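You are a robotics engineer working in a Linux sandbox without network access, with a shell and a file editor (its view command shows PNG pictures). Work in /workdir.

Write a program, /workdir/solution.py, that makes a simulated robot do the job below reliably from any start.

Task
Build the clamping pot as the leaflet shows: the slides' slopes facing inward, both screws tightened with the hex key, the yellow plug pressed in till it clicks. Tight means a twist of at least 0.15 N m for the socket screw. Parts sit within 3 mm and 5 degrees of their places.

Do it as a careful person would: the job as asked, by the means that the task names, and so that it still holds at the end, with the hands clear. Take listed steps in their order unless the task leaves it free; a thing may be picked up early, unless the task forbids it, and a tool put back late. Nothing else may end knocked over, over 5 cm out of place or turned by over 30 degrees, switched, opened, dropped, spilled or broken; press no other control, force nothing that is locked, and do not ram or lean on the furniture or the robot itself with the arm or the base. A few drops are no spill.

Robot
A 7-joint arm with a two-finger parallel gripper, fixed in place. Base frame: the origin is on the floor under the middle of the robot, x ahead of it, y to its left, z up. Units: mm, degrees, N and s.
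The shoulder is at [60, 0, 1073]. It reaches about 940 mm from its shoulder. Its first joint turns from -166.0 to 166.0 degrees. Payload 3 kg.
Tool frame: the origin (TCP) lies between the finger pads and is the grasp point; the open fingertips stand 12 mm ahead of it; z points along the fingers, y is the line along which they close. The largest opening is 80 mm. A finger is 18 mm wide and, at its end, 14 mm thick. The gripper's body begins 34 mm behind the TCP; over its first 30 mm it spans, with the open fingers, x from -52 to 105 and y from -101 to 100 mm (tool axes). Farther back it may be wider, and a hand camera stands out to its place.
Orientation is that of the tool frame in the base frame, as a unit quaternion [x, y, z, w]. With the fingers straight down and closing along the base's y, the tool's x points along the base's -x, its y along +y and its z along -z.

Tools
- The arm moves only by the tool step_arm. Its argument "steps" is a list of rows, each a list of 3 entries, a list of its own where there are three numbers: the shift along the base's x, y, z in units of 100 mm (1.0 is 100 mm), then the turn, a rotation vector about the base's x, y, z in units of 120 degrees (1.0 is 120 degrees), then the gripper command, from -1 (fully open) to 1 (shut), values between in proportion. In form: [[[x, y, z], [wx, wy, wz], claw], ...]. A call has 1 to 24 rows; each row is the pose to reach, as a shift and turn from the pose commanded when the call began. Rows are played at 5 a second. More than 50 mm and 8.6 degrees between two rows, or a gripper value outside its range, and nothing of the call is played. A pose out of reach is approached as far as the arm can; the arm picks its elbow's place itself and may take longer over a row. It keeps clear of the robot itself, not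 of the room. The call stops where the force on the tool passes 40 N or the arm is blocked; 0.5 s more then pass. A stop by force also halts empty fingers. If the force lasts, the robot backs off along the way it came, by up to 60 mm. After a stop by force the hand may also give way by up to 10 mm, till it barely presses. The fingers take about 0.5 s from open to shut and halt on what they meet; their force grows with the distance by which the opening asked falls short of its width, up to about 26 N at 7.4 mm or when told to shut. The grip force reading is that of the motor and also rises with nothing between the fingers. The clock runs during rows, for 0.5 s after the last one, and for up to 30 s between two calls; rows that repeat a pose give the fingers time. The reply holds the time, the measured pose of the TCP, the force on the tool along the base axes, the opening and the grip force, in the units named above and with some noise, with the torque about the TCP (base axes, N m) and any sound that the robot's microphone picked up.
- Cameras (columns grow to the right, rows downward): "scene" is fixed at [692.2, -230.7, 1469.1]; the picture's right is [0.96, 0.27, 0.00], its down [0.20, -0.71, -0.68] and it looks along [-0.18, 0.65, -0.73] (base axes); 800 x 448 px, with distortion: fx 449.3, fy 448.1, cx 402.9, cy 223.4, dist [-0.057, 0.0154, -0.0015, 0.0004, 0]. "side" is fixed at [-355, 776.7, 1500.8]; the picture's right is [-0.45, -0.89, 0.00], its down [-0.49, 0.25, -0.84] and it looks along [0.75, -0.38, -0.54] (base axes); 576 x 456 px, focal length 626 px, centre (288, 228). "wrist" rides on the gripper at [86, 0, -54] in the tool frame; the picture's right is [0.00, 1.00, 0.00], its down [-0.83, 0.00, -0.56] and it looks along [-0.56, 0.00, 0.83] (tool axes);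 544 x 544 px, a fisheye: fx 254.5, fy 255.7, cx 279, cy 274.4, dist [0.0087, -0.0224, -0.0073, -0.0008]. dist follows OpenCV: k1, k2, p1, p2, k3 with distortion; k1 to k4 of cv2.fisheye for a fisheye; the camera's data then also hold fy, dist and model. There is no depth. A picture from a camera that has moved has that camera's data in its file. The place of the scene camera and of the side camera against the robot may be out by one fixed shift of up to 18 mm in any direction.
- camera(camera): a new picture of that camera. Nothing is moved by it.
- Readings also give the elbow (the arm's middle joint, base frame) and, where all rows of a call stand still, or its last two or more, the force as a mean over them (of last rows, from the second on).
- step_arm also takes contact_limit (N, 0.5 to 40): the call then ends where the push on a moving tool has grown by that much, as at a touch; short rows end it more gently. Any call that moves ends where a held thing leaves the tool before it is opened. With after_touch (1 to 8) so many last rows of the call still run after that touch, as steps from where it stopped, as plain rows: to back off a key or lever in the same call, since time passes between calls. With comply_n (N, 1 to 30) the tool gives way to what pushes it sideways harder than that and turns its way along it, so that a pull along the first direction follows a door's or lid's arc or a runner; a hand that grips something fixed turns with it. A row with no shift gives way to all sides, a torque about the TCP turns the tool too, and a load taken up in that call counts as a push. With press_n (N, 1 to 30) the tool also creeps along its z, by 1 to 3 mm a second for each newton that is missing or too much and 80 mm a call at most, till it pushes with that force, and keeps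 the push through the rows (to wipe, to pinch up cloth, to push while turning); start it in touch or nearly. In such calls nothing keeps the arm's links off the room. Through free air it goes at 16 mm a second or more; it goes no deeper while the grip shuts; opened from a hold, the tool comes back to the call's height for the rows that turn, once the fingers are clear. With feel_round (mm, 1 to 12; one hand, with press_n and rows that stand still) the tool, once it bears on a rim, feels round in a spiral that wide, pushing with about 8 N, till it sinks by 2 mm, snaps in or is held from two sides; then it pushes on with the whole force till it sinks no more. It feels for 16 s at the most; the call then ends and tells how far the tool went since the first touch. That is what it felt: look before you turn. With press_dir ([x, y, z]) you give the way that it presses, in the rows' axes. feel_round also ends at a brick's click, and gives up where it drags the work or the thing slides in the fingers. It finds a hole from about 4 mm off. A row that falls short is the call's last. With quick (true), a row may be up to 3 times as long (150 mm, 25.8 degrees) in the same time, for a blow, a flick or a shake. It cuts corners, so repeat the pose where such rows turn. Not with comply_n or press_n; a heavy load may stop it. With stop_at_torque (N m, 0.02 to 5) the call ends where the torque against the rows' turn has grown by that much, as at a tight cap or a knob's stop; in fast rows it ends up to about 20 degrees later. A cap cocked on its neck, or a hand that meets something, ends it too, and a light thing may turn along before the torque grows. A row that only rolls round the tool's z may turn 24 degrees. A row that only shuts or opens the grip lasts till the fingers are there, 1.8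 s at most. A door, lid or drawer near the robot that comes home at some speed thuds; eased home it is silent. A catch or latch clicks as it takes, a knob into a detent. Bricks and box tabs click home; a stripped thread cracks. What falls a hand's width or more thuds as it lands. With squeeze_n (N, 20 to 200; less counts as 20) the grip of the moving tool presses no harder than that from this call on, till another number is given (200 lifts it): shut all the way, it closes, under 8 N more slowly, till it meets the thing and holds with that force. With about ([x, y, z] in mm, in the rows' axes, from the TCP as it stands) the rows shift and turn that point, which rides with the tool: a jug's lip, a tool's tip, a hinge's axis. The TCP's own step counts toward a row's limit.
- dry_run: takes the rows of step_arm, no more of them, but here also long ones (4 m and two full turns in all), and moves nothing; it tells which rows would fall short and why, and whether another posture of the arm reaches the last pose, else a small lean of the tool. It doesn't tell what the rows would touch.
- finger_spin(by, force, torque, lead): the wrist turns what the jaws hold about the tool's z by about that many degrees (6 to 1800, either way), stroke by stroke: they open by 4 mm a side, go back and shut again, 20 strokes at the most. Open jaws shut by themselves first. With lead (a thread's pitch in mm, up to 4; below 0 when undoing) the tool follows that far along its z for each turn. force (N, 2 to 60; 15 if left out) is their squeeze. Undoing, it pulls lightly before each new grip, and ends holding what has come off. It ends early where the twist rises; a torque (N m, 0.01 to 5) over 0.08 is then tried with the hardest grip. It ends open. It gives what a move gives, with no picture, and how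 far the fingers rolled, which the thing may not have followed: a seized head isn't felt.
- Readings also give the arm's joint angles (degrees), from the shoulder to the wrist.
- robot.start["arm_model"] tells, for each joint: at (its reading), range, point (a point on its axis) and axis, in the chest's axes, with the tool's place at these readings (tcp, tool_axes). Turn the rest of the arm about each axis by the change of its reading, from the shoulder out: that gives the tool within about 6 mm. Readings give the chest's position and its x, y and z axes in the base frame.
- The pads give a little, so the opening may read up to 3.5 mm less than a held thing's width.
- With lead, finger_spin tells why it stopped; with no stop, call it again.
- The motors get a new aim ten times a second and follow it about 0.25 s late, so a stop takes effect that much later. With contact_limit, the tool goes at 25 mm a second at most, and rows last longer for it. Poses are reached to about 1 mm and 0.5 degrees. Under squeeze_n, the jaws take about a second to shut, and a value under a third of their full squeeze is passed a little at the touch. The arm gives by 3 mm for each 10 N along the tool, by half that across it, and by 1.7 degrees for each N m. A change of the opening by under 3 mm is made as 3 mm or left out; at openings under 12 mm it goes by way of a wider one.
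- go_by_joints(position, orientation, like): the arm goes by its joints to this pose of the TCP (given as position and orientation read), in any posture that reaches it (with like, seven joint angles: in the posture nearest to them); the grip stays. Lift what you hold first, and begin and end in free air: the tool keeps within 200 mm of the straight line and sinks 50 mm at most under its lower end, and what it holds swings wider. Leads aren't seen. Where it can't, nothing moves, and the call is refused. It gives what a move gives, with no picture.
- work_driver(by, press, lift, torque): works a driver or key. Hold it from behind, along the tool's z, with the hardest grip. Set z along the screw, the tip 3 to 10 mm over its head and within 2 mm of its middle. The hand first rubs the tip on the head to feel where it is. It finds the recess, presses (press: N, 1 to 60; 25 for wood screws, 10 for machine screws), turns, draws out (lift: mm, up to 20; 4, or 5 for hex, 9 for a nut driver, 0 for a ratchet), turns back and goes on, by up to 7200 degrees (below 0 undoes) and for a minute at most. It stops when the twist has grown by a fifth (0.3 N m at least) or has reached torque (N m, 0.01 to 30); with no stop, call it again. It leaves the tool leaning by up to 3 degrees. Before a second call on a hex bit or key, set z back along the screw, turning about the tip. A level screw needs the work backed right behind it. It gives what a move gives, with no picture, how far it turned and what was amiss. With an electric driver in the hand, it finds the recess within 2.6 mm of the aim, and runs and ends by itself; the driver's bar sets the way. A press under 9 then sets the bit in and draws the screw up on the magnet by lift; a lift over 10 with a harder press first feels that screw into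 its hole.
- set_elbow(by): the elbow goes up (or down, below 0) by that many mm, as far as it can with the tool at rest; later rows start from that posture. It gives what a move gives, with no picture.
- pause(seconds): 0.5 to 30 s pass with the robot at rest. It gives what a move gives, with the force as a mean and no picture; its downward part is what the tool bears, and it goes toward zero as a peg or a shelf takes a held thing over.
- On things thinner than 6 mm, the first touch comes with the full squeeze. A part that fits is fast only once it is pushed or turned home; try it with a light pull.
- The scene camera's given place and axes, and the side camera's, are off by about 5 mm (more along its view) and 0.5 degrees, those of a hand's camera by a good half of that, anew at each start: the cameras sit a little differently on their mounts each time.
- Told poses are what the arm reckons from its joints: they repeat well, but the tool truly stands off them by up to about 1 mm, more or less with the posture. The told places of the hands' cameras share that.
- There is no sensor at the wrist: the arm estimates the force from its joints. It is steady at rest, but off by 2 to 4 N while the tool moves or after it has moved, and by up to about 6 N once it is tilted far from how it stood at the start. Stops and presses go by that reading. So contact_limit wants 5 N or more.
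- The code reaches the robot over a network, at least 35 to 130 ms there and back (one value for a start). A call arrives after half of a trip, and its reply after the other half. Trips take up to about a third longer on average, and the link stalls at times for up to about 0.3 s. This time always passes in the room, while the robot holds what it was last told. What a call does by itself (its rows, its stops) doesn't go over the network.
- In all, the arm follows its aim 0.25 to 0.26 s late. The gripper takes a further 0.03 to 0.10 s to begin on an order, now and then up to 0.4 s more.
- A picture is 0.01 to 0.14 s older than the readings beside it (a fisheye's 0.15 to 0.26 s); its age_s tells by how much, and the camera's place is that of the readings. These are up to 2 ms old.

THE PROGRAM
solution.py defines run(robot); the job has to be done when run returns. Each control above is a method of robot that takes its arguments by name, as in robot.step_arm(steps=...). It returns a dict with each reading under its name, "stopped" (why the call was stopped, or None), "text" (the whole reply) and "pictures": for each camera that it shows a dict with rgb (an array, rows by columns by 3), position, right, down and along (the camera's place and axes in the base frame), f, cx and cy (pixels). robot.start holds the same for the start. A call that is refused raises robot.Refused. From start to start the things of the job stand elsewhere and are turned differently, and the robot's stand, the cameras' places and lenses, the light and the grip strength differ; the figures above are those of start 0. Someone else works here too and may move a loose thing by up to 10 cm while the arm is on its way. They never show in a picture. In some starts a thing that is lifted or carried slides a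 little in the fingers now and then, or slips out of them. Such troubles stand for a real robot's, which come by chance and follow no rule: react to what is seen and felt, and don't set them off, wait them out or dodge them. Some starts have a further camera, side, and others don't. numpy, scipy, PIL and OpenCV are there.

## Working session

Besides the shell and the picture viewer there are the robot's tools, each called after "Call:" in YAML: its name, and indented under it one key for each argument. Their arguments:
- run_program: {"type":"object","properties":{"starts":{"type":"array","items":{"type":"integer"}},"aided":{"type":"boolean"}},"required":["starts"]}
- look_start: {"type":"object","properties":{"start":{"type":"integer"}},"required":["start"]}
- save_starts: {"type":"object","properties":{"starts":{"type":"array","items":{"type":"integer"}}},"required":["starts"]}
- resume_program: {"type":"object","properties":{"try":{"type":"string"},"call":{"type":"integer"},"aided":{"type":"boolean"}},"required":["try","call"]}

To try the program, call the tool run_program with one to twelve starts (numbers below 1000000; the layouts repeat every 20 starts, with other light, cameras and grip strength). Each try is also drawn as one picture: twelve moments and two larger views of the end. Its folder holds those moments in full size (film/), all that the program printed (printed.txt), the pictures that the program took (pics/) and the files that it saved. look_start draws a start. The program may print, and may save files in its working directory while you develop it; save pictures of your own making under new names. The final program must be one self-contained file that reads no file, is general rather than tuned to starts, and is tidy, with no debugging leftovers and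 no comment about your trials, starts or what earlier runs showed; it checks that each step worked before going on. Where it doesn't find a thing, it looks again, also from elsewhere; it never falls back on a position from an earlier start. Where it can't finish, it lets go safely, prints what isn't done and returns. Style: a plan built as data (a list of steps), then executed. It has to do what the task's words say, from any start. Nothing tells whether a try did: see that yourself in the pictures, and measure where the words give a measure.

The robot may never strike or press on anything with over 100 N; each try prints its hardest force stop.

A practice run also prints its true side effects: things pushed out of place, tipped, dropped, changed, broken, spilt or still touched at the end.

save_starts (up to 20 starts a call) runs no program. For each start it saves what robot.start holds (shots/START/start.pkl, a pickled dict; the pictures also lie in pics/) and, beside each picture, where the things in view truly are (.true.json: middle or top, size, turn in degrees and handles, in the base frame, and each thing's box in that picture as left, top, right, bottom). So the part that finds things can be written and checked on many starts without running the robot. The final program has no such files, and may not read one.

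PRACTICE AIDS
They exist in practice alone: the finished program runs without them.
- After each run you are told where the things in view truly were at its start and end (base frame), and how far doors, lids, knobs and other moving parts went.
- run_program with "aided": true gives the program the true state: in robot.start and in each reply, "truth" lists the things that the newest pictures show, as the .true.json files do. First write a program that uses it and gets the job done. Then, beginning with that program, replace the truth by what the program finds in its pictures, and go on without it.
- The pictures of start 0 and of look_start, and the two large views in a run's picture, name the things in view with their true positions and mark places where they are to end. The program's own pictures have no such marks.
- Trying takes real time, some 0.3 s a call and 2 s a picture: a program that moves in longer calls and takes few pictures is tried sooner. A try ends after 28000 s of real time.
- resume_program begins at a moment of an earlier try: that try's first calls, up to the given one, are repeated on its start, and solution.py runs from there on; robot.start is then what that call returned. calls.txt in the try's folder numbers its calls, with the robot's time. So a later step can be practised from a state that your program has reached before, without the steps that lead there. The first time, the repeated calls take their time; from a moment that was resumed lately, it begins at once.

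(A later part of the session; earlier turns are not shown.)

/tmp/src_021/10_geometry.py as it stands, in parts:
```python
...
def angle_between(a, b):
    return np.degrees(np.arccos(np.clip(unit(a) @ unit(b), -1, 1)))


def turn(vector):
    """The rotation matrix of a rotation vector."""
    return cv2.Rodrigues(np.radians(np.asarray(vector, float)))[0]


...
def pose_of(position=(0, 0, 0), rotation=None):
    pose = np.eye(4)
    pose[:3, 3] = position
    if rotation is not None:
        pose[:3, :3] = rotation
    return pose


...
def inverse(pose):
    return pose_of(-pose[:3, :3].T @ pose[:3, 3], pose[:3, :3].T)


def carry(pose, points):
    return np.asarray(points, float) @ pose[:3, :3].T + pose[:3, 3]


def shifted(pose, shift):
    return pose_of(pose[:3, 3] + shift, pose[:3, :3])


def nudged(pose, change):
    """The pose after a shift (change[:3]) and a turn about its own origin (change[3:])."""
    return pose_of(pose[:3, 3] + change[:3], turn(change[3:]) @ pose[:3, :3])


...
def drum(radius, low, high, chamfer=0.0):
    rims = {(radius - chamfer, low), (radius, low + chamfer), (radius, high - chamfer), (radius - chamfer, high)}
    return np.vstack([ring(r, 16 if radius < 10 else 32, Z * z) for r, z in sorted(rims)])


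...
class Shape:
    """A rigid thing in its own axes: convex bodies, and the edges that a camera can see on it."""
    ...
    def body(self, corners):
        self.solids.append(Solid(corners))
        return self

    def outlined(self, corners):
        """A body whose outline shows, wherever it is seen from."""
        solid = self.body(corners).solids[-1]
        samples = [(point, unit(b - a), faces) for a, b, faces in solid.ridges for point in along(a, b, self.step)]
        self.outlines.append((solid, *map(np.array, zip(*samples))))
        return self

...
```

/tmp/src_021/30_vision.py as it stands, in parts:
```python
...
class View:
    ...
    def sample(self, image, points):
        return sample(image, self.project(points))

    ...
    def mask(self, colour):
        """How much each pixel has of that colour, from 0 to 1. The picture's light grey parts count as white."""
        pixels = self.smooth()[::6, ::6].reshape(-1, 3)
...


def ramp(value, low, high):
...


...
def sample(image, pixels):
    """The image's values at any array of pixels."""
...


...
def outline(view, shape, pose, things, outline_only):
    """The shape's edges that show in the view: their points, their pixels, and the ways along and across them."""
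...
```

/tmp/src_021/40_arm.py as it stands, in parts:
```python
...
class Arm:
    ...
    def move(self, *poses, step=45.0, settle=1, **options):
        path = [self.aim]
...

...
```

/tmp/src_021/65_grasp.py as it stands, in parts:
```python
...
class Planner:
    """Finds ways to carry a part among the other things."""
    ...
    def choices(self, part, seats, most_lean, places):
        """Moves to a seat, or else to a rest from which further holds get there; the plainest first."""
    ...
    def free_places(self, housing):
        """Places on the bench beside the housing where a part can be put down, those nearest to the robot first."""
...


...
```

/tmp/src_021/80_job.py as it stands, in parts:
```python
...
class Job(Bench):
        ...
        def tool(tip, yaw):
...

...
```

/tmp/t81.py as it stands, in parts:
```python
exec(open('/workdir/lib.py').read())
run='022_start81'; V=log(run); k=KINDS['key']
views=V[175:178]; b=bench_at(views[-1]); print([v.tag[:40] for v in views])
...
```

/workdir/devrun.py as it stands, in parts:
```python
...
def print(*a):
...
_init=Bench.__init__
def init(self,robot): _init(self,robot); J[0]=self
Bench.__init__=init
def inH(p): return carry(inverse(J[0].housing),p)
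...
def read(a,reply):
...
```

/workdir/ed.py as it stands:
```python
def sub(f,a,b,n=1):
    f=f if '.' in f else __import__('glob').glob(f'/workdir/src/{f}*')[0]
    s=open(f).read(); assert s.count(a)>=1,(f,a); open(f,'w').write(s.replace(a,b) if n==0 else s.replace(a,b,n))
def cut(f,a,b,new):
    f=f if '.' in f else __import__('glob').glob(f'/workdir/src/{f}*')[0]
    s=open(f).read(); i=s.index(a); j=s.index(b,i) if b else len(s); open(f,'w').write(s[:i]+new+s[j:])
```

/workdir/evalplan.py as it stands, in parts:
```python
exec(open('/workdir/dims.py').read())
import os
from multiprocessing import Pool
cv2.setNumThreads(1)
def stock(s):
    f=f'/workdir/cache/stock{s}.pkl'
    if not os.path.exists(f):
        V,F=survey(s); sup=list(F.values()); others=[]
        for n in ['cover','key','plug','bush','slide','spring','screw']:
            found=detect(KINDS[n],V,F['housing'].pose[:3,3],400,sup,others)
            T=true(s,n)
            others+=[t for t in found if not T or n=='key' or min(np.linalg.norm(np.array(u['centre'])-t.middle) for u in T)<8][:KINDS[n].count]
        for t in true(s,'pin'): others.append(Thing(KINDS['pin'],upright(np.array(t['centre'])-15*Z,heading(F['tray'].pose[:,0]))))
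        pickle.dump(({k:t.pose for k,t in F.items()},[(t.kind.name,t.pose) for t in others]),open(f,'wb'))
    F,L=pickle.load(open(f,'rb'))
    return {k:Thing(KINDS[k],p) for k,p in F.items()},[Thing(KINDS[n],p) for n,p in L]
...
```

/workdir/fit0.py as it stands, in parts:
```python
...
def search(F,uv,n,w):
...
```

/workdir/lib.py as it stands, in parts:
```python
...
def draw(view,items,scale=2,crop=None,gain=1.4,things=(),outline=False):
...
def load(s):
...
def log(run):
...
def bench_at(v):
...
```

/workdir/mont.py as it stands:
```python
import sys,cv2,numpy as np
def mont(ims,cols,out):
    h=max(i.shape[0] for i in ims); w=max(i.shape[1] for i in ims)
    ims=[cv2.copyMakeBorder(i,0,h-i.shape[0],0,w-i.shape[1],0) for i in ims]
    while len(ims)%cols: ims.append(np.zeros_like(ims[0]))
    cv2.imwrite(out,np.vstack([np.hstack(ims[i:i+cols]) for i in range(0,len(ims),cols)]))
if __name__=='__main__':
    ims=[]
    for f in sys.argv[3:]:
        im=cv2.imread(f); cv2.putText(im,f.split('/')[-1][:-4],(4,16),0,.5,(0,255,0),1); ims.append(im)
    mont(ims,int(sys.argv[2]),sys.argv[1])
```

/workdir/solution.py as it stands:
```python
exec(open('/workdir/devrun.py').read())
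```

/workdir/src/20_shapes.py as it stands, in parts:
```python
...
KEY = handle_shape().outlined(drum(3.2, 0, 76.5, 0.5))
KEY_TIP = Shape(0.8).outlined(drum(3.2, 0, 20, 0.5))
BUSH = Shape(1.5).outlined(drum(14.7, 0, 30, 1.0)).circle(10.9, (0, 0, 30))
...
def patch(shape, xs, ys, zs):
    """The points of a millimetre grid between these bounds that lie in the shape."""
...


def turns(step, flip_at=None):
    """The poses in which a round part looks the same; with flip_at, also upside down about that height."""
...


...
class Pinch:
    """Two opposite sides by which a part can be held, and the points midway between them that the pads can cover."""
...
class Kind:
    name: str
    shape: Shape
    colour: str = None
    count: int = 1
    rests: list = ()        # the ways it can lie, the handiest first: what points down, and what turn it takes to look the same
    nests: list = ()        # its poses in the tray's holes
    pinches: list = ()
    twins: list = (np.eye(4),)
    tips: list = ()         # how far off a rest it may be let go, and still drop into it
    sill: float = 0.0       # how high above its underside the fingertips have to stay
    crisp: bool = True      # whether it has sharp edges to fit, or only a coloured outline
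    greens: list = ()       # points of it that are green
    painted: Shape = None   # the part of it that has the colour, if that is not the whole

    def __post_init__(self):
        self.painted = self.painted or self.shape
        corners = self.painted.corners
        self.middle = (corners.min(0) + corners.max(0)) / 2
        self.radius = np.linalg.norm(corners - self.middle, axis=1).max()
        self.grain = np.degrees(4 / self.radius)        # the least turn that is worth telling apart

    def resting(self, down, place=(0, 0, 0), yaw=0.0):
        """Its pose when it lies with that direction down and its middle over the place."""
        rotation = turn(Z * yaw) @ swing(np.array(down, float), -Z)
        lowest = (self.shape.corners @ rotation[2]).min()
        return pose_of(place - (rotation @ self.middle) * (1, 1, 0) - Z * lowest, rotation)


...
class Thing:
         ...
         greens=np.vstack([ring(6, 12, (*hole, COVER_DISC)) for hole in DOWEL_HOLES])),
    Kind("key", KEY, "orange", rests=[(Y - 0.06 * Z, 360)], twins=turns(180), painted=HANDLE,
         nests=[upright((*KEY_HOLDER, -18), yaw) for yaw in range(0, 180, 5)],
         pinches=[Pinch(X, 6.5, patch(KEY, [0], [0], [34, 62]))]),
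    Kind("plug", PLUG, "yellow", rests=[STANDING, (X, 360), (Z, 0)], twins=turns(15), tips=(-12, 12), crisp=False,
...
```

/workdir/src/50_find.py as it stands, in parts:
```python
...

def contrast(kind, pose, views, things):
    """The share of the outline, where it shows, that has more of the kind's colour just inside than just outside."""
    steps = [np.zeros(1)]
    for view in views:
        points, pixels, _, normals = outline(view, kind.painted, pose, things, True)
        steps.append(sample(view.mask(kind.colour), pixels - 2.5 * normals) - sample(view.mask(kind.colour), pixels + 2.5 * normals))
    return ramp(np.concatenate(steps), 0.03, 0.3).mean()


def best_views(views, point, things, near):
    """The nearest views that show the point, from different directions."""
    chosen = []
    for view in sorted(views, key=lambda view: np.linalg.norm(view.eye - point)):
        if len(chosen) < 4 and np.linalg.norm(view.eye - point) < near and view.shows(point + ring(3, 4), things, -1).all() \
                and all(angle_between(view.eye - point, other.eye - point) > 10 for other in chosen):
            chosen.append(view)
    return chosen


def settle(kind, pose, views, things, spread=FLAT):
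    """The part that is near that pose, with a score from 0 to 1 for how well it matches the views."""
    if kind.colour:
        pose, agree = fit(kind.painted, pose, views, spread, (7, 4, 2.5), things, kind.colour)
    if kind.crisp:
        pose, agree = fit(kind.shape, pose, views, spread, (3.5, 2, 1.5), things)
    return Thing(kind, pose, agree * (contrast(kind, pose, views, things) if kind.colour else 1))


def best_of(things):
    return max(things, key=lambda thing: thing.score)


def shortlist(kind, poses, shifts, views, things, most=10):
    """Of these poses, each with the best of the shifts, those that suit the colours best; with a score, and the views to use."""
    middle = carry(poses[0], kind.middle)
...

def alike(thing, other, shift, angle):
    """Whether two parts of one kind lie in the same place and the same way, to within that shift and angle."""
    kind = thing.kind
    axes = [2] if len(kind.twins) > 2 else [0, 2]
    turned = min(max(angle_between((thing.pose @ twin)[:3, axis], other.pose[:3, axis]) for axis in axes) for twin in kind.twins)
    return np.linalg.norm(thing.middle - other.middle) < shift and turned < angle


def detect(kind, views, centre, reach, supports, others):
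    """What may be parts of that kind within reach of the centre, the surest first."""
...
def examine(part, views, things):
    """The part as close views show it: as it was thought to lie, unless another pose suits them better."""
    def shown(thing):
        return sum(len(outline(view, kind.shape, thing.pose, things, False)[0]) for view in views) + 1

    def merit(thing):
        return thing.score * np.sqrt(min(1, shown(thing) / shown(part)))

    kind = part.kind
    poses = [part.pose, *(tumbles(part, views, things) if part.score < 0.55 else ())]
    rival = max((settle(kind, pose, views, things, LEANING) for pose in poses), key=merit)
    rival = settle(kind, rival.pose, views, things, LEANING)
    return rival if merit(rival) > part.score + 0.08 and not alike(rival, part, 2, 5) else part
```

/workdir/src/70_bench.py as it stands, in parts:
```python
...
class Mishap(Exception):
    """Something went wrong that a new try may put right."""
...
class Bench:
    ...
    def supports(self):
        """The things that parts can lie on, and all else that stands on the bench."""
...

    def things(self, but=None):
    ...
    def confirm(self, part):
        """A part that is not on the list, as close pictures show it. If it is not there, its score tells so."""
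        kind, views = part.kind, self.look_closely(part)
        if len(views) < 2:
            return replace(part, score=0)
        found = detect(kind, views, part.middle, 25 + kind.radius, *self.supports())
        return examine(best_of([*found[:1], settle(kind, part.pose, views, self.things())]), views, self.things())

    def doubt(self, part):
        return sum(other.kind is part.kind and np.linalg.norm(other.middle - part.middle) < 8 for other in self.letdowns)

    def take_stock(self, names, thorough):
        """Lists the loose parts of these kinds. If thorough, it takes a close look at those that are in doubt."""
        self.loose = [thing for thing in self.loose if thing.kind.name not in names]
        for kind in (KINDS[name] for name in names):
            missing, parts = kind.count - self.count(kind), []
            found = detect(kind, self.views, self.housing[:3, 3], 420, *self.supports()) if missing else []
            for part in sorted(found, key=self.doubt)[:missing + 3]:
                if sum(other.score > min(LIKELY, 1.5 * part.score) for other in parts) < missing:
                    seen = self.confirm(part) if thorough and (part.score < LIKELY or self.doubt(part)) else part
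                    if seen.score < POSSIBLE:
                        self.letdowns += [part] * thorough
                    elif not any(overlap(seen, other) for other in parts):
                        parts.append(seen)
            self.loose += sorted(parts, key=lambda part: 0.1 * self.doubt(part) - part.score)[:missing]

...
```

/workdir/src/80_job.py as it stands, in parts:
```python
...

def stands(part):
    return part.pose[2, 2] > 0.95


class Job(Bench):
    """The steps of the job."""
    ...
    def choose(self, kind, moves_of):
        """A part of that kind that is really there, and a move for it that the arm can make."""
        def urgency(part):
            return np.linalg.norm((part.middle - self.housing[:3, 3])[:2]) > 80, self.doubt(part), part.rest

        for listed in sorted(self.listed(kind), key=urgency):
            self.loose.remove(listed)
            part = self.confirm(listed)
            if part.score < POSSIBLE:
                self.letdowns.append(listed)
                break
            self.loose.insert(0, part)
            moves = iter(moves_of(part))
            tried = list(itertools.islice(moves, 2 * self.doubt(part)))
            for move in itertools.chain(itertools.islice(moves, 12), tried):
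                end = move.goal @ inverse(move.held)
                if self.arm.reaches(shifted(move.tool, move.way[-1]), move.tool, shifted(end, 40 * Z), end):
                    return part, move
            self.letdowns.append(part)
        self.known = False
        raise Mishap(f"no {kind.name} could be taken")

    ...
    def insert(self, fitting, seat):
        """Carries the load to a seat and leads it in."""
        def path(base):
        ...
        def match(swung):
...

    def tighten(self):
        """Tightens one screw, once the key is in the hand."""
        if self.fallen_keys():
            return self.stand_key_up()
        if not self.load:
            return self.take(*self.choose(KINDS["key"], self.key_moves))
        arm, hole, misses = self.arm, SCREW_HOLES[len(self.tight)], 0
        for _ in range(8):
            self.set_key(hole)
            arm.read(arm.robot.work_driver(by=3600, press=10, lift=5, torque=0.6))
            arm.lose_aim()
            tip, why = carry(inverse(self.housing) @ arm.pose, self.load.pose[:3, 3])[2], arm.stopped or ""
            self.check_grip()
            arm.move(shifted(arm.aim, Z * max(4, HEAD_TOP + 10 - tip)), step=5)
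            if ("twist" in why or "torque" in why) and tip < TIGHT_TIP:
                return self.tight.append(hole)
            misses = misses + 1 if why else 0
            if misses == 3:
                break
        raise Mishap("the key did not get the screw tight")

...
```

```bash
cd /workdir && cat > /tmp/e2.py <<'EOF'
import sys; sys.path.insert(0,'/workdir')
from ed import *
sub('20','''KEY_TIP = Shape''','''SHAFT = Shape(2.0).outlined(drum(3.2, 0, 76.5, 0.5)).body(HANDLE.corners)
KEY_TIP = Shape''')
sub('20','''that has the colour, if that is not the whole
''','''that has the colour, if that is not the whole
    shaft: Shape = None     # the black rest of it, which stands out square to its x
''')
sub('20','twins=turns(180), painted=HANDLE,','twins=turns(180), painted=HANDLE, shaft=SHAFT,')
sub('20','''pinches=[Pinch(X, 6.5, patch(KEY, [0], [0], [34, 62]))]),''','''pinches=[Pinch(X, 6.5, patch(KEY, [0], [0], [34, 62])), Pinch(Z, 18, patch(KEY, [19, 30], [-5, 5], [KEY_GRIP]))]),''')
cut('50','def contrast(','def best_views','''def contrast(paints, pose, views, things):
    """The share of the outlines of coloured shapes, where they show, with more of the colour just inside than just outside."""
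    steps = [np.zeros(1)]
    for view, (shape, colour) in itertools.product(views, paints):
        _, pixels, _, normals = outline(view, shape, pose, things, True)
        steps.append(sample(view.mask(colour), pixels - 2.5 * normals) - sample(view.mask(colour), pixels + 2.5 * normals))
    return ramp(np.concatenate(steps), 0.03, 0.3).mean()


''')
cut('50','def settle(','def best_of','''def settle(kind, pose, views, things, spread=FLAT):
    """The part that is near that pose, with a score from 0 to 1 for how well it matches the views."""
    paints = [(kind.painted, kind.colour)]
    if kind.colour:
        pose, agree = fit(kind.painted, pose, views, spread, (7, 4, 2.5), things, kind.colour)
    if kind.shaft and spread is LEANING:
        paints.append((kind.shaft, "black"))
        swung = [pose @ pose_of(kind.middle, turn(X * angle)) @ pose_of(-kind.middle) for angle in np.arange(-21, 22, 1.5)]
        pose = max(swung, key=lambda pose: contrast(paints[1:], pose, views, things))
    if kind.crisp:
        pose, agree = fit(kind.shape, pose, views, spread, (3.5, 2, 1.5), things)
    return Thing(kind, pose, agree * (contrast(paints, pose, views, things) if kind.colour else 1))


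''')
sub('50','''    paints = [(kind.painted, kind.colour)]
''','''    paints = [(kind.painted, kind.colour)] + ([(kind.shaft, "black")] if kind.shaft else [])
''')
sub('50','''        paints.append((kind.shaft, "black"))
''','')
sub('50','not alike(rival, part, 2, 5) else part','not alike(rival, part, 2, 2 if kind.shaft else 5) else part')
sub('70','''        return examine(best_of([*found[:1], settle(kind, part.pose, views, self.things())]), views, self.things())
''','''        seen = examine(best_of([*found[:1], settle(kind, part.pose, views, self.things())]), views, self.things())
        if seen.score > 0.12 and alike(seen, part, 3, 15):
            seen.score = max(seen.score, (seen.score + part.score) / 2)
        return seen
''')
sub('70','''as close pictures show it. If it is not there, its score tells so."""''','''as close pictures show it. If it is not there, its score tells so.

        Shadows spoil close pictures more than far ones, so its earlier score still counts if it is found unmoved.
        """''')
EOF
python3 /tmp/e2.py; cat > /tmp/t81b.py <<'EOF'
exec(open('/workdir/lib.py').read())
k=KINDS['key']
def conf(run,lo=0):
  V=log(run)
  for l in open(f'/workdir/runs/{run}/dev.txt'):
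    m=re.match(r'\[\d+ c\d+ #(\d+)\] confirm key (\[.*?\]) \d (\S+) (\[.*?\]) lean (\d+)',l)
    if m:
        n=int(m[1]); g=[i for i in range(n-4,n) if 'confirm' in V.raw[i]['tag']]; views=[V[i] for i in g]; b=bench_at(views[-1]); t0=time.time()
        f=detect(k,views,np.array(eval(m[2])),25+k.radius,*b.supports())
        if not f: print(run,n,'none'); continue
        p=examine(f[0],views,b.things())
        print(run,n,len(g),m[3],m[5],'-> flat %.2f exam %.2f'%(f[0].score,p.score),p.pose[:3,3],'lean %.1f'%angle_between(p.pose[:3,2],Z),'%.1fs'%(time.time()-t0))
        if run.endswith('81') and n<180: pickle.dump(p.pose,open('/tmp/key81.pkl','wb'))
for r in ('022_start81','022_start77','022_start87','022_start80','021_start74','021_start72'): conf(r)
EOF
python3 /tmp/t81b.py; sed -i 's/if nm==.sq.: print/if 0: print/' /tmp/t81.py; python3 /tmp/t81.py
```

```text
022_start81 157 3 0.68 0 -> flat 0.68 exam 0.68 [673.13 155.61 745.81] lean 0.5 0.9s
022_start81 178 3 0.56 89 -> flat 0.40 exam 0.59 [639.28 220.89 774.58] lean 95.9 4.6s
022_start81 202 3 0.58 88 -> flat 0.40 exam 0.60 [639.13 221.89 774.47] lean 96.5 3.5s
022_start81 205 4 0.57 88 -> flat 0.43 exam 0.60 [639.19 220.87 774.89] lean 96.1 4.5s
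022_start81 235 3 0.58 89 -> flat 0.40 exam 0.60 [639.31 221.74 774.3 ] lean 96.2 3.5s
022_start81 238 4 0.58 89 -> flat 0.40 exam 0.62 [639.66 220.93 773.84] lean 95.5 4.9s
022_start81 269 3 0.50 90 -> flat 0.38 exam 0.58 [639.27 220.52 774.35] lean 95.6 3.5s
022_start81 272 4 0.53 91 -> flat 0.41 exam 0.55 [638.88 220.71 775.37] lean 96.4 4.5s
022_start81 306 3 0.61 87 -> flat 0.39 exam 0.59 [639.36 220.58 774.31] lean 95.7 3.4s
022_start81 342 3 0.58 87 -> flat 0.39 exam 0.59 [639.34 220.65 774.4 ] lean 95.9 3.5s
022_start77 147 3 0.69 1 -> flat 0.68 exam 0.68 [708.04 191.53 746.27] lean 0.5 0.8s
022_start77 177 3 0.78 1 -> flat 0.78 exam 0.78 [709.75 191.53 745.72] lean 0.7 0.8s
022_start77 189 3 0.78 1 -> flat 0.77 exam 0.77 [709.72 190.76 745.64] lean 0.8 0.8s
022_start77 193 3 0.70 1 -> flat 0.70 exam 0.70 [709.14 191.05 746.61] lean 0.5 1.0s
022_start87 198 3 0.70 0 -> flat 0.70 exam 0.70 [602.62 298.54 746.13] lean 0.4 0.8s
022_start87 220 3 0.80 1 -> flat 0.80 exam 0.80 [603.13 298.76 745.23] lean 0.8 0.9s
022_start87 224 3 0.69 2 -> flat 0.68 exam 0.68 [602.15 298.46 746.28] lean 1.7 0.9s
022_start80 137 3 0.66 1 -> flat 0.66 exam 0.66 [707.49 191.86 745.44] lean 1.1 0.8s
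022_start80 159 3 0.76 1 -> flat 0.76 exam 0.76 [709.95 192.06 745.13] lean 1.2 0.8s
022_start80 163 3 0.65 1 -> flat 0.64 exam 0.64 [707.87 191.38 745.51] lean 1.1 0.8s
021_start74 31 4 0.74 1 -> flat 0.70 exam 0.70 [702.94  -2.08 745.57] lean 1.4 0.9s
021_start74 206 3 0.77 2 -> flat 0.78 exam 0.78 [702.99  -1.01 745.55] lean 1.7 0.7s
021_start74 212 3 0.77 1 -> flat 0.79 exam 0.79 [703.33  -2.68 745.38] lean 1.0 0.7s
021_start72 168 3 0.68 1 -> flat 0.69 exam 0.69 [673.52 156.42 745.94] lean 0.6 0.9s
021_start72 200 3 0.58 91 -> flat 0.45 exam 0.65 [486.25 161.11 773.74] lean 90.5 3.3s
['look_from/look_at/look_closely/confirm/c', 'look_from/look_at/look_closely/confirm/c', 'look_from/look_at/look_closely/confirm/c']
0.5946627082913482 [610.16 306.6  765.24] [-0.32  0.94 -0.1 ] [0.95 0.32 0.  ] [639.28 220.89 774.58]
sq 32 Counter({6.5: 32})
 way ok 20 to rests 51 seats 0
rol 94 Counter({6.5: 92, 18: 2})
 way ok 64 to rests 62 seats 0
```

```bash
cd /workdir && python3 - <<'EOF'
import glob,re
for f in sorted(glob.glob('/workdir/runs/022*/driver.txt')):
    out=[]
    for b in open(f).read().split('----'):
        m=re.search(r'force: (\[.*?\]).*?moment: (\[.*?\])',b,re.S)
        if m:
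            s=re.search(r'stopped: (.*)',b); t=re.search(r'turned: (\S+)',b)
            out.append(f"{float(t[1]):.0f}{'T' if s and 'twist' in s[1] else 'R' if s and 'recess' in s[1] else '?' if s else ''}"+(f"({eval(m[2])[2]})" if s and 'twist' in s[1] else ''))
    print(f[-18:-11],' '.join(out))
EOF
grep -h -A3 "Done: tighten" runs/022_*/dev.txt | grep -v "^--" | cut -c1-150 | head -12; grep -h "key swing" runs/022_*/dev.txt | awk '{print $NF}' | tr '\n' ' '; echo; grep -h -B2 "put back" runs/022_*/dev.txt | grep "STOP\|let go" | cut -c1-210
```

```text
start76 0R 797 796 128T(-0.17) 534 525 460T(-0.19)
start77 624 927 144T(0.02) 402 101 291 236T(0.1)
start79 444 473 514 48T(0.1) 425 777 341T(-0.04)
start80 524 101R 544 74T(0.08) 382 624 280 21T(0.13)
start82 382 594 622T(-0.01) 634 311 371 35T(-0.04)
start83 625 514 465T(0.15) 544 361 628T(0.19)
start84 352 312 464 17T(0.11) 545 241 534 156T(0.04)
start85 504 935 225T(0.0) 252 0R 341 652T(0.05)
start86 361 522 731T(0.04) 604 787 313T(0.03)
start87 0R 937 282 19T(0.1) 775 767 171T(0.08)
[1486 c620 #200] >> Done: tighten both screws with the hex key.
[1490 c622 #201]   key swing 0.2
[1494 c624 #202]    see 0.92 [-0.6, -0.1, -0.5, -0.1, 0.0, 0.3]
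[1502 c627 #202] let go at [-152.9, -233.5, -38.3] F [0.3, -0.6, 1.1] w 17.3
[1372 c530 #155] >> Done: tighten both screws with the hex key.
[1373 c531 #155]   STOP stopped in row 1: the force on the tool passed its limit at  |  F [0.2, -0.2, 10.9] w 17.4 at [-32.9, 34.5, 27.9]
[1373 c531 #155] >> Mishap: stopped in row 1: the force on the tool passed its limit at 42 N (the readings are from after the stop); the commanded pos
[1381 c535 #156]   key swing -0.0
[1414 c592 #167] >> Done: tighten both screws with the hex key.
[1416 c594 #168]   key swing 0.8
[1420 c596 #169]    see 0.95 [-0.5, -0.2, -1.0, -0.1, 0.0, -0.1]
[1429 c599 #169] let go at [264.7, -27.6, -37.2] F [1.6, 2.2, 0.5] w 17.6
-0.8 -0.6 -0.2 -0.2 -0.2 -0.2 -0.0 0.2 -0.8 -0.4 -0.2 0.2 0.4 0.4 0.8 -0.0 -0.6 -0.4 -0.4 -0.0 0.2 0.2 0.6 0.8 -0.8 -0.4 -0.4 -0.2 -0.4 -0.0 0.2 -0.2 0.2 -0.4 -0.2 -0.0 0.4 0.8 1.2 1.6 2.2 -0.8 -0.6 -0.4 0.2 0.6 0.6 1.2 -0.6 -0.0 -0.0 0.4 0.4 0.8 1.0 1.4 1.4 -1.2 -1.2 -0.8 -0.8 -0.6 -0.6 -0.4 -0.0 -0.8 -0.6 -0.2 0.2 0.4 0.6 1.0 -0.4 -0.2 -0.0 0.4 0.6 1.0 1.2 1.8 
[1502 c627 #202] let go at [-152.9, -233.5, -38.3] F [0.3, -0.6, 1.1] w 17.3
[1395 c540 #157]   STOP stopped in row 4: it sank and bears again, or is held from t | the tool went since the first touch: [-1.4, 1.4, -42.0] F [-0.1, -0.2, 1.0] w 17.4 at [-264.9, 5.2, -32.1]
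[1395 c540 #157] let go at [-264.9, 5.2, -32.1] F [-0.1, -0.2, 1.0] w 17.4
[1429 c599 #169] let go at [264.7, -27.6, -37.2] F [1.6, 2.2, 0.5] w 17.6
[1281 c508 #148] let go at [-237.4, 120.6, -39.2] F [-2.6, 4.4, 1.0] w 17.8
[1515 c623 #185] let go at [242.9, -42.0, -37.4] F [-1.8, 0.0, 0.5] w 17.7
[1478 c628 #172] let go at [252.8, -97.5, -39.6] F [-1.7, 1.0, 0.3] w 17.6
[1481 c569 #169] let go at [-116.5, -219.9, -38.6] F [2.0, 2.6, -0.3] w 17.7
[1325 c516 #151] let go at [278.4, -109.8, -38.1] F [-0.8, 0.6, 0.8] w 17.7
[1260 c518 #152] let go at [275.5, -56.8, -38.2] F [-2.1, -0.9, -0.4] w 17.6
[1657 c687 #208] let go at [171.6, 193.0, -37.1] F [-0.4, -1.1, -0.1] w 17.6
```

```bash
cd /workdir && cat > /tmp/e3.py <<'EOF'
import sys; sys.path.insert(0,'/workdir')
from ed import *
sub('80','''            arm.move(shifted(arm.aim, Z * max(4, HEAD_TOP + 10 - tip)), step=5)
''','''            self.draw_key(max(4, HEAD_TOP + 10 - tip))
''')
sub('80','''    def tighten(self):''','''    def draw_key(self, rise):
        """Lifts the key out of the socket. If it sticks, the twist that is left in it is eased."""
        arm = self.arm
        above = arm.aim[:3, 3] + rise * Z
        for limit in (12, 12, 16, 25):
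            if arm.move(pose_of(above, arm.aim[:3, :3]), step=2, contact_limit=limit):
                return
            arm.move(nudged(arm.pose, np.array([0, 0, -0.5, 0, 0, 1.5])))
        raise Mishap("the key sticks in the screw")

    def tighten(self):''')
s=open('/workdir/devrun.py').read()
s=s.replace("def init(self,robot): _init(self,robot); J[0]=self\n","""import os
RES=json.load(open('/workdir/resume.json')) if os.path.exists('/workdir/resume.json') else None
def init(self,robot):
    if RES: robot.start={**robot.start,'pictures':robot.camera(camera='wrist')['pictures']}
    _init(self,robot); J[0]=self
_jinit=Job.__init__
def jinit(j,robot):
    _jinit(j,robot)
    if RES:
        d=pickle.load(open(f'/workdir/runs/{RES["run"]}/log.pkl','rb')); e=d['views'][RES['view']]; j.arm.mount=d['mount']
        j.fixtures={k:Thing(KINDS[k],p) for k,p in e['fixtures'].items()}; j.loose=[Thing(KINDS[n],p,sc) for n,p,sc in e['loose']]
        j.fitted=[Thing(KINDS[n],p) for n,p in e['fitted']]; exec(RES.get('code',''))
Job.__init__=jinit
""")
open('/workdir/devrun.py','w').write(s)
EOF
python3 /tmp/e3.py; cat > /tmp/t81c.py <<'EOF'
exec(open('/workdir/lib.py').read())
V=log('022_start81'); b=bench_at(V[177]); k=KINDS['key']; p=Thing(k,pickle.load(open('/tmp/key81.pkl','rb')))
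T=b.fixtures['tray'].pose; goals=[shifted(T@s,18*Z) for s in KEY_UP.seats]
for n in range(3):
    pl=Planner(b.things()); t0=time.time(); ms=list(itertools.islice(pl.choices(p,goals,55,pl.free_places(b.housing)),2))
    for m in ms: print(m.width,m.cost.round(1),m.tool[:3,2],(m.goal@inverse(m.held))[:3,2],m.held[:3,3],m.settled is not None and (m.settled[:3,3],m.settled[:3,2]),'%.1fs'%(time.time()-t0))
    if not ms or ms[0].settled is None: break
    p=Thing(k,ms[0].settled)
EOF
python3 /tmp/t81c.py; sed -n '549,553p' runs/022_start81/calls.txt; echo '{"run":"022_start81","view":160}' > resume.json
```

```text
6.5 0.8 [ 0.03 -0.1  -0.99] [ 0.04  0.04 -1.  ] [48. -0.  9.] (array([424.04, 209.78, 742.47]), array([0.71, 0.71, 0.06])) 4.0s
6.5 0.8 [ 0.03 -0.1  -0.99] [ 0.04  0.04 -1.  ] [48. -0.  9.] (array([384.04, 249.79, 742.47]), array([0.71, 0.71, 0.06])) 4.0s
6.5 5.9 [-0.42 -0.42 -0.8 ] [ 0.32  0.7  -0.64] [39.77 -0.   45.85] False 1.1s
6.5 5.9 [-0.42 -0.42 -0.8 ] [ 0.07  0.76 -0.64] [39.77 -0.   45.85] False 1.1s
549 1022.0 s step_arm
550 1023.9 s step_arm
551 1024.9 s step_arm
552 1028.2 s step_arm
553 1030.4 s step_arm
```

Call:
resume_program:
  try: "022_start81"
  call: 551
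  aided: true

```text
start 81: the program ran to its end; ended at 1896 s after 264 calls; force stops 0; side effects: none; picture: runs/023_start81/film.png
truly, at the start (base frame, mm): pot housing middle [569.0, 396.0, 762.0], turned -44.0 degrees; bronze slide middle [399.0, 607.0, 760.0], turned -44.0 degrees; die spring middle [394.0, 462.0, 760.0], turned 47.0 degrees; bronze slide middle [340.0, 571.0, 748.0], turned 41.0 degrees; die spring middle [428.0, 499.0, 760.0], turned 47.0 degrees; bronze slide middle [419.0, 575.0, 760.0], turned -43.0 degrees; die spring middle [462.0, 536.0, 760.0], turned 47.0 degrees; bronze slide middle [510.0, 509.0, 748.0], turned 61.0 degrees; die spring middle [495.0, 572.0, 760.0], turned 47.0 degrees; centre bush middle [631.0, 249.0, 779.0], turned -45.0 degrees; pot cover middle [727.0, 281.0, 780.0], turned -45.0 degrees; dowel pin middle [651.0, 329.0, 755.0], turned 143.0 degrees; dowel pin middle [590.0, 56.0, 755.0], turned 175.0 degrees; socket screw middle [522.0, 197.0, 745.0], turned 51.0 degrees; socket screw middle [798.0, 227.0, 745.0], turned -73.0 degrees; chip plug middle [635.0, 119.0, 766.0], turned -45.0 degrees
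truly, at the end (base frame, mm): pot housing middle [569.0, 396.0, 762.0], turned -44.0 degrees; bronze slide middle [587.0, 378.0, 785.0], turned -44.0 degrees; die spring middle [602.0, 363.0, 785.0], turned 46.0 degrees; bronze slide middle [587.0, 414.0, 785.0], turned 46.0 degrees; die spring middle [602.0, 429.0, 785.0], turned -44.0 degrees; bronze slide middle [551.0, 377.0, 785.0], turned -134.0 degrees; die spring middle [535.0, 429.0, 785.0], turned 46.0 degrees; bronze slide middle [550.0, 414.0, 785.0], turned 136.0 degrees; die spring middle [536.0, 361.0, 785.0], turned -44.0 degrees; centre bush middle [569.0, 396.0, 787.0], turned -44.0 degrees; pot cover middle [569.0, 396.0, 800.0], turned -44.0 degrees; socket screw middle [568.0, 442.0, 794.0], turned 9.0 degrees; socket screw middle [570.0, 350.0, 794.0], turned 156.0 degrees; chip plug middle [569.0, 396.0, 818.0], turned -28.0 degrees; orange hex key middle [674.0, 157.0, 799.0], turned -58.0 degrees; cover board middle [679.0, 233.0, 764.0], turned -45.0 degrees
Mishap: the fingers did not close on the key.
```

```bash
cd /workdir && cut -c1-200 runs/023_start81/dev.txt | grep -v "   see \|key swing\|turned:"; grep -h -B8 -A8 "left the tool\|slipped out\|not in its seat\|no slide could" runs/022_start{76,79,84,87}/dev.txt | grep "Mishap\|survey\|confirm\|STOP\|move\|examine" | cut -c1-170
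```

```text
[1048 c11 #4]   elbow [51.9, 31.2, 8.2, 101.2, -5.4, 48.0, -176.5]
[1088 c38 #17] survey 6 key0:47 plu0:74
[1088 c38 #17] >> Done: find the parts.
[1100 c42 #19] confirm key [605.7, 318.2, 763.5] 0 0.58 [0.8, -0.4, 0.5] lean 84 None
[1100 c43 #19] move -1/-1 -> -0/3 w 18 28.4 cost 5.4 stage ways 1
[1119 c47 #20]    close_on key 0.37 [0.9, -1.3, 0.0] [-0.0, -0.0, -0.0] False
[1130 c52 #20] >> Mishap: the fingers did not close on the key.
[1131 c53 #20] >> Done: free the hand.
[1226 c103 #44] confirm key [609.1, 294.0, 751.2] 0 0.34 [-0.1, -0.8, 4.9] lean 82 None
[1226 c103 #44] survey 6 plu0:79 key0:34
[1226 c103 #44] >> Done: find the parts.
[1237 c107 #46]    examine: other pose 0.63>0.50 [-1.5, 1.4, 5.2] lean 130
[1237 c107 #46] confirm key [609.0, 293.2, 756.1] 0 0.63 [-0.8, -0.2, 5.5] lean 130 None
[1237 c108 #46] move 30/1 -> -13/0 w 6.5 18.5 cost 2.1 stage ways 1
[1250 c112 #47]    close_on key 0.62 [0.3, -0.3, 0.2] [-0.0, -0.0, 0.0] False
[1256 c114 #47] took w 5.1 5.1 [0.4, 0.0, -0.6]
[1266 c118 #47] let go at [24.8, -232.6, -40.6] F [-2.0, -0.5, -1.6] w 5.1
[1278 c127 #50] confirm key [488.3, 274.0, 747.9] 0 0.81 [0.7, -0.1, 0.8] lean 87 None
[1278 c128 #50] move 37/0 -> -50/-0 w 6.5 18.5 cost 5.7  ways 1
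[1286 c131 #51]    close_on key 0.82 [-0.5, 0.6, -0.5] [-0.0, -0.0, 1.0] False
[1292 c133 #51] took w 5.1 5.1 [0.7, 0.0, -0.6]
[1303 c138 #52]   STOP stopped in row 8: the force on the tool changed by as much a |  F [-4.4, 1.1, 4.3] w 5.1 at [241.6, -99.2, 2.5]
[1310 c139 #52]   STOP stopped in row 4: it sank and bears again, or is held from t | the tool went since the first touch: [1.5, 3.2, -42.0] F [-2.8, 0.7, 3.8] w 5.1 at [239.9, -94.7, -39.3]
[1310 c139 #52] let go at [239.9, -94.7, -39.3] F [-2.8, 0.7, 3.8] w 5.1
[1325 c148 #55] confirm key [673.2, 155.2, 836.6] 0 0.80 [0.4, -0.2, -0.7] lean 1 None
[1325 c149 #55] move 0/0 -> 0/0 w 18.5 40 cost 0.0  ways 1
[1329 c151 #55]   elbow [43.1, 29.2, -26.4, 108.2, -3.5, 46.4, 97.8]
[1336 c154 #56]    close_on key 0.66 [-0.1, -0.1, 0.0] [-0.0, -0.0, -0.0] False
[1345 c157 #56] took w 17.7 17.7 [0.1, 0.0, 0.1]
[1764 c193 #63] >> Done: tighten both screws with the hex key.
[1775 c199 #65]   STOP stopped in row 10: the force on the tool changed by as much  |  F [-1.5, -0.8, 0.2] w 17.7 at [242.2, -99.1, 2.0]
[1781 c200 #65]   STOP stopped in row 4: it sank and bears again, or is held from t | the tool went since the first touch: [-1.3, 0.6, -41.9] F [-0.6, -1.7, -0.9] w 17.7 at [239.8, -98.6, -39.9]
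[1781 c200 #65] let go at [239.8, -98.6, -39.9] F [-0.6, -1.7, -0.9] w 17.7
[1784 c202 #65] put back
[1784 c202 #65] >> Done: put the key back.
[1799 c211 #69] confirm plug [634.6, 117.4, 765.5] 0 0.95 [-0.4, -0.3, -0.2] lean 0 [0.8, 0.9, 0.7]
[1799 c212 #69] move -10/0 -> -10/-0 w 38 50.0 cost 1.1  ways 1
[1805 c215 #70]    close_on plug 0.93 [-0.2, 0.1, 0.0] [-0.0, -0.0, -0.0] False
[1811 c217 #70] took w 36.7 36.7 [-0.4, 0.0, 0.0]
[1817 c220 #70]   held plug true-believed(tool) [-1.3, -0.0, -0.7] tilt 1 0 w 36.7
[1820 c222 #71] let go at [0.1, -0.1, 27.4] F [-2.6, -0.4, 0.0] w 36.7
[1834 c231 #74]    fit_part plug 0.80 [0.4, 0.4, -1.1] [-2.0, 1.0, 3.0] ('true', [-0.7, 1.0, 0.3], 0)
[1834 c231 #74] >> Done: put the plug into the cover.
[1844 c235 #74]   STOP  | heard: snap F [-9.3, -6.2, 24.3] w 15.6 at [0.7, -0.4, 55.7]
[1846 c236 #74] >> Done: press the plug in till it clicks.
[1857 c243 #77] confirm key [672.1, 155.7, 835.8] 0 0.88 [1.1, -0.2, 0.3] lean 1 None
[1857 c244 #77] move 0/0 -> 0/0 w 18.5 40 cost 0.0  ways 1
[1867 c248 #78]    close_on key 0.64 [-0.2, 0.0, -0.0] [0.0, -0.0, -0.0] False
[1876 c251 #78] took w 17.7 17.7 [0.1, 0.0, 1.0]
[1877 c252 #78] let go at [241.2, -98.9, -39.6] F [-1.6, 0.5, -0.6] w 17.7
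[1893 c262 #81] confirm key [673.1, 155.6, 836.1] 0 0.89 [0.4, -0.2, -0.2] lean 1 None
[1893 c263 #81] move 0/0 -> 0/0 w 18.5 40 cost 0.0  ways 1
[1893 c263 #81] >> Done: leave the key as it stood.
[1896 c264 #81] END cpu 46 wall 1454
[797 c439 #144] confirm cover [762.8, 316.1, 779.8] 0 0.73 [-0.1, 0.5, 0.1] lean 0 [-0.7, 0.4, 0.1]
[797 c440 #144] move -0/-0 -> 0/0 w 54 66.0 cost 0.7  ways 1
[813 c447 #145]   STOP stopped in row 4: the held thing left the tool; the commande |  F [-1.5, -0.4, 2.4] w 0.0 at [-15.9, -173.1, 35.0]
[813 c447 #145] >> Mishap: stopped in row 4: the held thing left the tool; the commanded pose is now the measured one.
[900 c493 #166]    examine: other pose 0.86>0.33 [-0.6, 0.8, 2.7] lean 24
[900 c493 #166] confirm plug [676.7, 94.7, 750.4] 0 0.86 [-0.7, 1.4, 2.7] lean 24 [0.0, -0.1, 0.9]
[900 c493 #166] survey 6 cov0:71 key0:63 scr2:75 scr2:71 plu0:86
[910 c499 #169] confirm cover [755.0, 324.9, 779.7] 0 0.74 [-0.3, 0.2, 0.1] lean 0 [0.2, -0.1, 0.1]
[910 c500 #169] move -0/0 -> 0/0 w 54 66.0 cost 0.5  ways 1
[288 c153 #52] confirm slide [364.6, 329.3, 747.3] 0 0.75 [-4.1, 4.4, 0.1] lean 0 [-0.5, 0.4, 0.7]
[288 c154 #52] move -0/0 -> 0/0 w 16 28.0 cost 1.6  ways 1
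[336 c177 #57] >> Mishap: the slide is not in its seat.
[348 c184 #60] confirm slide [506.1, 427.6, 783.7] 0 0.70 [0.1, -0.1, 0.1] lean 9 [-1.2, 0.4, 1.2]
[348 c185 #60] move -3/-2 -> 0/0 w 16 29.8 cost 3.0  ways 1
[778 c415 #126] confirm screw [622.6, 334.8, 762.3] 2 0.85 [-0.4, -0.1, 0.3] lean 0 [-0.2, 0.3, 0.4]
[778 c416 #126] move -10/-0 -> -10/-0 w 13 25.0 cost 0.7  ways 1
[796 c423 #127]   STOP stopped in row 4: the held thing left the tool; the commande |  F [0.1, 0.0, -0.5] w 0.0 at [-103.9, -158.7, 1.0]
[796 c423 #127] >> Mishap: the screw slipped out.
[860 c458 #143] survey 6 key0:67 plu0:80 scr0:85
[878 c465 #146] confirm screw [635.2, 303.9, 769.4] 0 0.89 [0.2, -0.1, -0.0] lean 83 [-0.5, 0.2, 0.6]
[878 c466 #146] move 27/0 -> 20/0 w 8 35.0 cost 8.7 stage ways 1
[171 c82 #35] move 0/-0 -> 0/0 w 16 28.0 cost 1.1  ways 1
[215 c109 #43] confirm slide [275.5, 654.3, 759.8] 0 0.00 [-0.0, 0.0, -0.0] lean 1 [-53.4, -32.3, -11.8]
[215 c109 #43] >> Mishap: no slide could be taken.
[279 c145 #60] survey 6 cov0:69 key0:71 plu0:84 sli3:80 sli0:76 sli2:74 spr0:77 spr0:69 spr0:68 spr0:65 scr0:85 scr2:71 pin0:76 pin0:64
[307 c151 #63] confirm slide [332.4, 719.1, 760.2] 0 0.72 [-0.2, -0.7, 0.2] lean 0 [0.8, -0.5, -0.5]
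[307 c152 #63] move -0/-0 -> -0/0 w 16 28.0 cost 1.3  ways 1
[352 c180 #71] move -29/-1 -> 30/0 w 22 34.0 cost 4.0 stage ways 1
[394 c199 #75] confirm slide [400.1, 406.0, 747.7] 0 0.71 [-5.0, -1.7, 0.3] lean 1 [1.0, -0.3, 0.1]
[394 c200 #75] move 0/1 -> 0/-0 w 16 28.0 cost 1.3  ways 1
[412 c207 #76]   STOP stopped in row 13: the held thing left the tool; the command |  F [-1.4, -1.3, -0.4] w 0.0 at [32.6, -32.6, 47.0]
[412 c207 #76] >> Mishap: stopped in row 13: the held thing left the tool; the commanded pose is now the measured one.
[475 c244 #93] survey 6 cov0:70 key0:70 plu0:83 sli3:76 sli3:74 spr0:78 spr0:71 spr0:68 spr0:65 scr0:88 scr2:68 pin0:72 pin0:72
[506 c251 #96] confirm slide [279.7, 745.2, 748.1] 3 0.83 [0.2, -0.5, -0.7] lean 90 [0.1, -0.6, 0.6]
[506 c252 #96] move -0/0 -> -0/0 w 22 34.0 cost 1.3 stage ways 1
```

```bash
cd /workdir && rm resume.json; cat > /tmp/t81d.py <<'EOF'
exec(open('/workdir/lib.py').read())
k=KINDS['key']; V=log('023_start81'); true_=pickle.load(open('/tmp/key81.pkl','rb'))
print([ (i,e['tag'][:40]) for i,e in enumerate(V.raw[15:20],15)], len(V.raw), len(glob.glob('/workdir/runs/023_start81/pics/*_wrist.png')), sorted(glob.glob('/workdir/runs/023_start81/pics/*'))[:6])
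EOF
python3 /tmp/t81d.py
```

```text
[(15, 'look_from/look_at/scan/survey/run/run'), (16, 'look_from/look_at/scan/survey/run/run'), (17, 'look_from/look_at/look_closely/confirm/c'), (18, 'look_from/look_at/look_closely/confirm/c'), (19, 'close_on/take/bring/stand_key_up/tighten')] 81 82 ['/workdir/runs/023_start81/pics/604_wrist.json', '/workdir/runs/023_start81/pics/604_wrist.png', '/workdir/runs/023_start81/pics/607_wrist.json', '/workdir/runs/023_start81/pics/607_wrist.png', '/workdir/runs/023_start81/pics/609_wrist.json', '/workdir/runs/023_start81/pics/609_wrist.png']
```

```bash
cd /workdir && cat > /tmp/t81d.py <<'EOF'
exec(open('/workdir/lib.py').read())
k=KINDS['key']; V=log('023_start81'); true_=pickle.load(open('/tmp/key81.pkl','rb'))
views=V[17:19]; b=bench_at(views[-1]); th=b.things()
f=detect(k,views,np.array([605.7,318.2,763.5]),25+k.radius,*b.supports()); p=examine(f[0],views,th); print(f[0].score,f[0].pose[:3,3],p.score,p.pose[:3,3])
for a in range(-12,13,3):
    q=true_@pose_of(k.middle,turn(X*a))@pose_of(-k.middle); print(a,q[2,3].round(),[round(contrast([(SHAFT,'black')],q,[v],th),2) for v in views])
s=settle(k,true_,views,th,LEANING); print(s.score,s.pose[:3,3])
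cv2.imwrite('/tmp/a.png',np.hstack([cv2.resize(draw(v,[(k.shape,p.pose)],scale=3,crop=(carry(p.pose,Z*60),150),gain=1.5),(480,480),interpolation=cv2.INTER_AREA) for v in V[17:20]]))
EOF
python3 /tmp/t81d.py
```

```text
0.17760594060983081 [631.16 217.93 755.14] 0.7153199796411361 [639.61 220.86 773.77]
-12 793.0 [np.float64(0.0), np.float64(0.6)]
-9 789.0 [np.float64(0.0), np.float64(0.7)]
-6 784.0 [np.float64(0.02), np.float64(0.77)]
-3 779.0 [np.float64(0.23), np.float64(0.84)]
0 775.0 [np.float64(0.82), np.float64(0.95)]
3 770.0 [np.float64(0.53), np.float64(0.93)]
6 765.0 [np.float64(0.35), np.float64(0.9)]
9 760.0 [np.float64(0.13), np.float64(0.01)]
12 756.0 [np.float64(0.01), np.float64(0.0)]
0.7118554433201938 [639.63 220.85 773.72]
```

View /tmp/a.png

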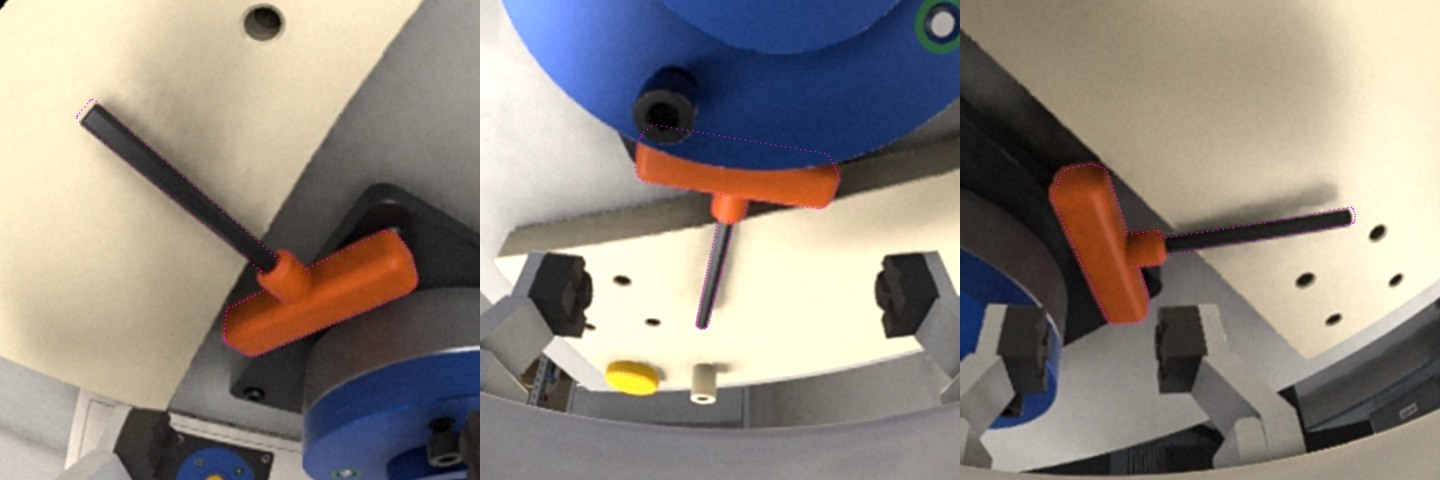

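```bash
cd /workdir && cat > /tmp/e4.py <<'EOF'
import sys; sys.path.insert(0,'/workdir')
from ed import *
sub('50','contrast(paints[1:], pose, views, things))','contrast(paints[1:], pose, views, ()))')
sub('50','''    return rival if merit(rival) > part.score + 0.08 and not alike(rival, part, 2, 2 if kind.shaft else 5) else part''',
'''    seldom_flat = kind.shaft and not stands(part)
    return rival if seldom_flat or merit(rival) > part.score + 0.08 and not alike(rival, part, 2, 5) else part''')
sub('80','''def stands(part):
    return part.pose[2, 2] > 0.95


''','')
sub('50','''def alike(''','''def stands(part):
    return part.pose[2, 2] > 0.95


def alike(''')
sub('70','''    def doubt(self, part):''','''    def credible(self, part):
        """After fruitless searches, even a faint match is worth a try."""
        return part.score > POSSIBLE * 0.86 ** max(0, self.searches - 1)

    def doubt(self, part):''')
sub('70','if seen.score < POSSIBLE:','if not self.credible(seen):')
sub('80','if part.score < POSSIBLE:','if not self.credible(part):')
EOF
python3 /tmp/e4.py; cat > /tmp/t81d.py <<'EOF'
exec(open('/workdir/lib.py').read())
k=KINDS['key']; V=log('023_start81')
views=V[17:19]; b=bench_at(views[-1]); th=b.things(); b.look_closely=lambda p:views
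for z in (0,-3,3):
  p=Thing(k,k.resting(Y-0.06*Z,(605.7,318.2,754.5+z),198),.47); p=max((Thing(k,k.resting(Y-0.06*Z,(605.7,318.2,754.5+z),y),.47) for y in range(0,360,3)),key=lambda t:t.pose[:3,2]@(-.32,.94,0)); s=b.confirm(p); print(s.score,s.pose[:3,3])
V=log('022_start78'); b=bench_at(V[132]); b.look_closely=lambda p:V[131:133]; b.searches=0
p=[t for t in bench_at(V[125]).loose if t.kind.name=='screw'][0]; s=b.confirm(p); print(p.score,s.score,s.middle,b.credible(s))
EOF
python3 /tmp/t81d.py; ls resume.json
```

```text
0.7153199796411361 [639.61 220.86 773.77]
0.7153199796411361 [639.61 220.86 773.77]
0.7153199796411361 [639.61 220.86 773.77]
0.6096706510793007 0.40580253852230397 [650.26 399.53 745.06] True
ls: cannot access 'resume.json': No such file or directory
```

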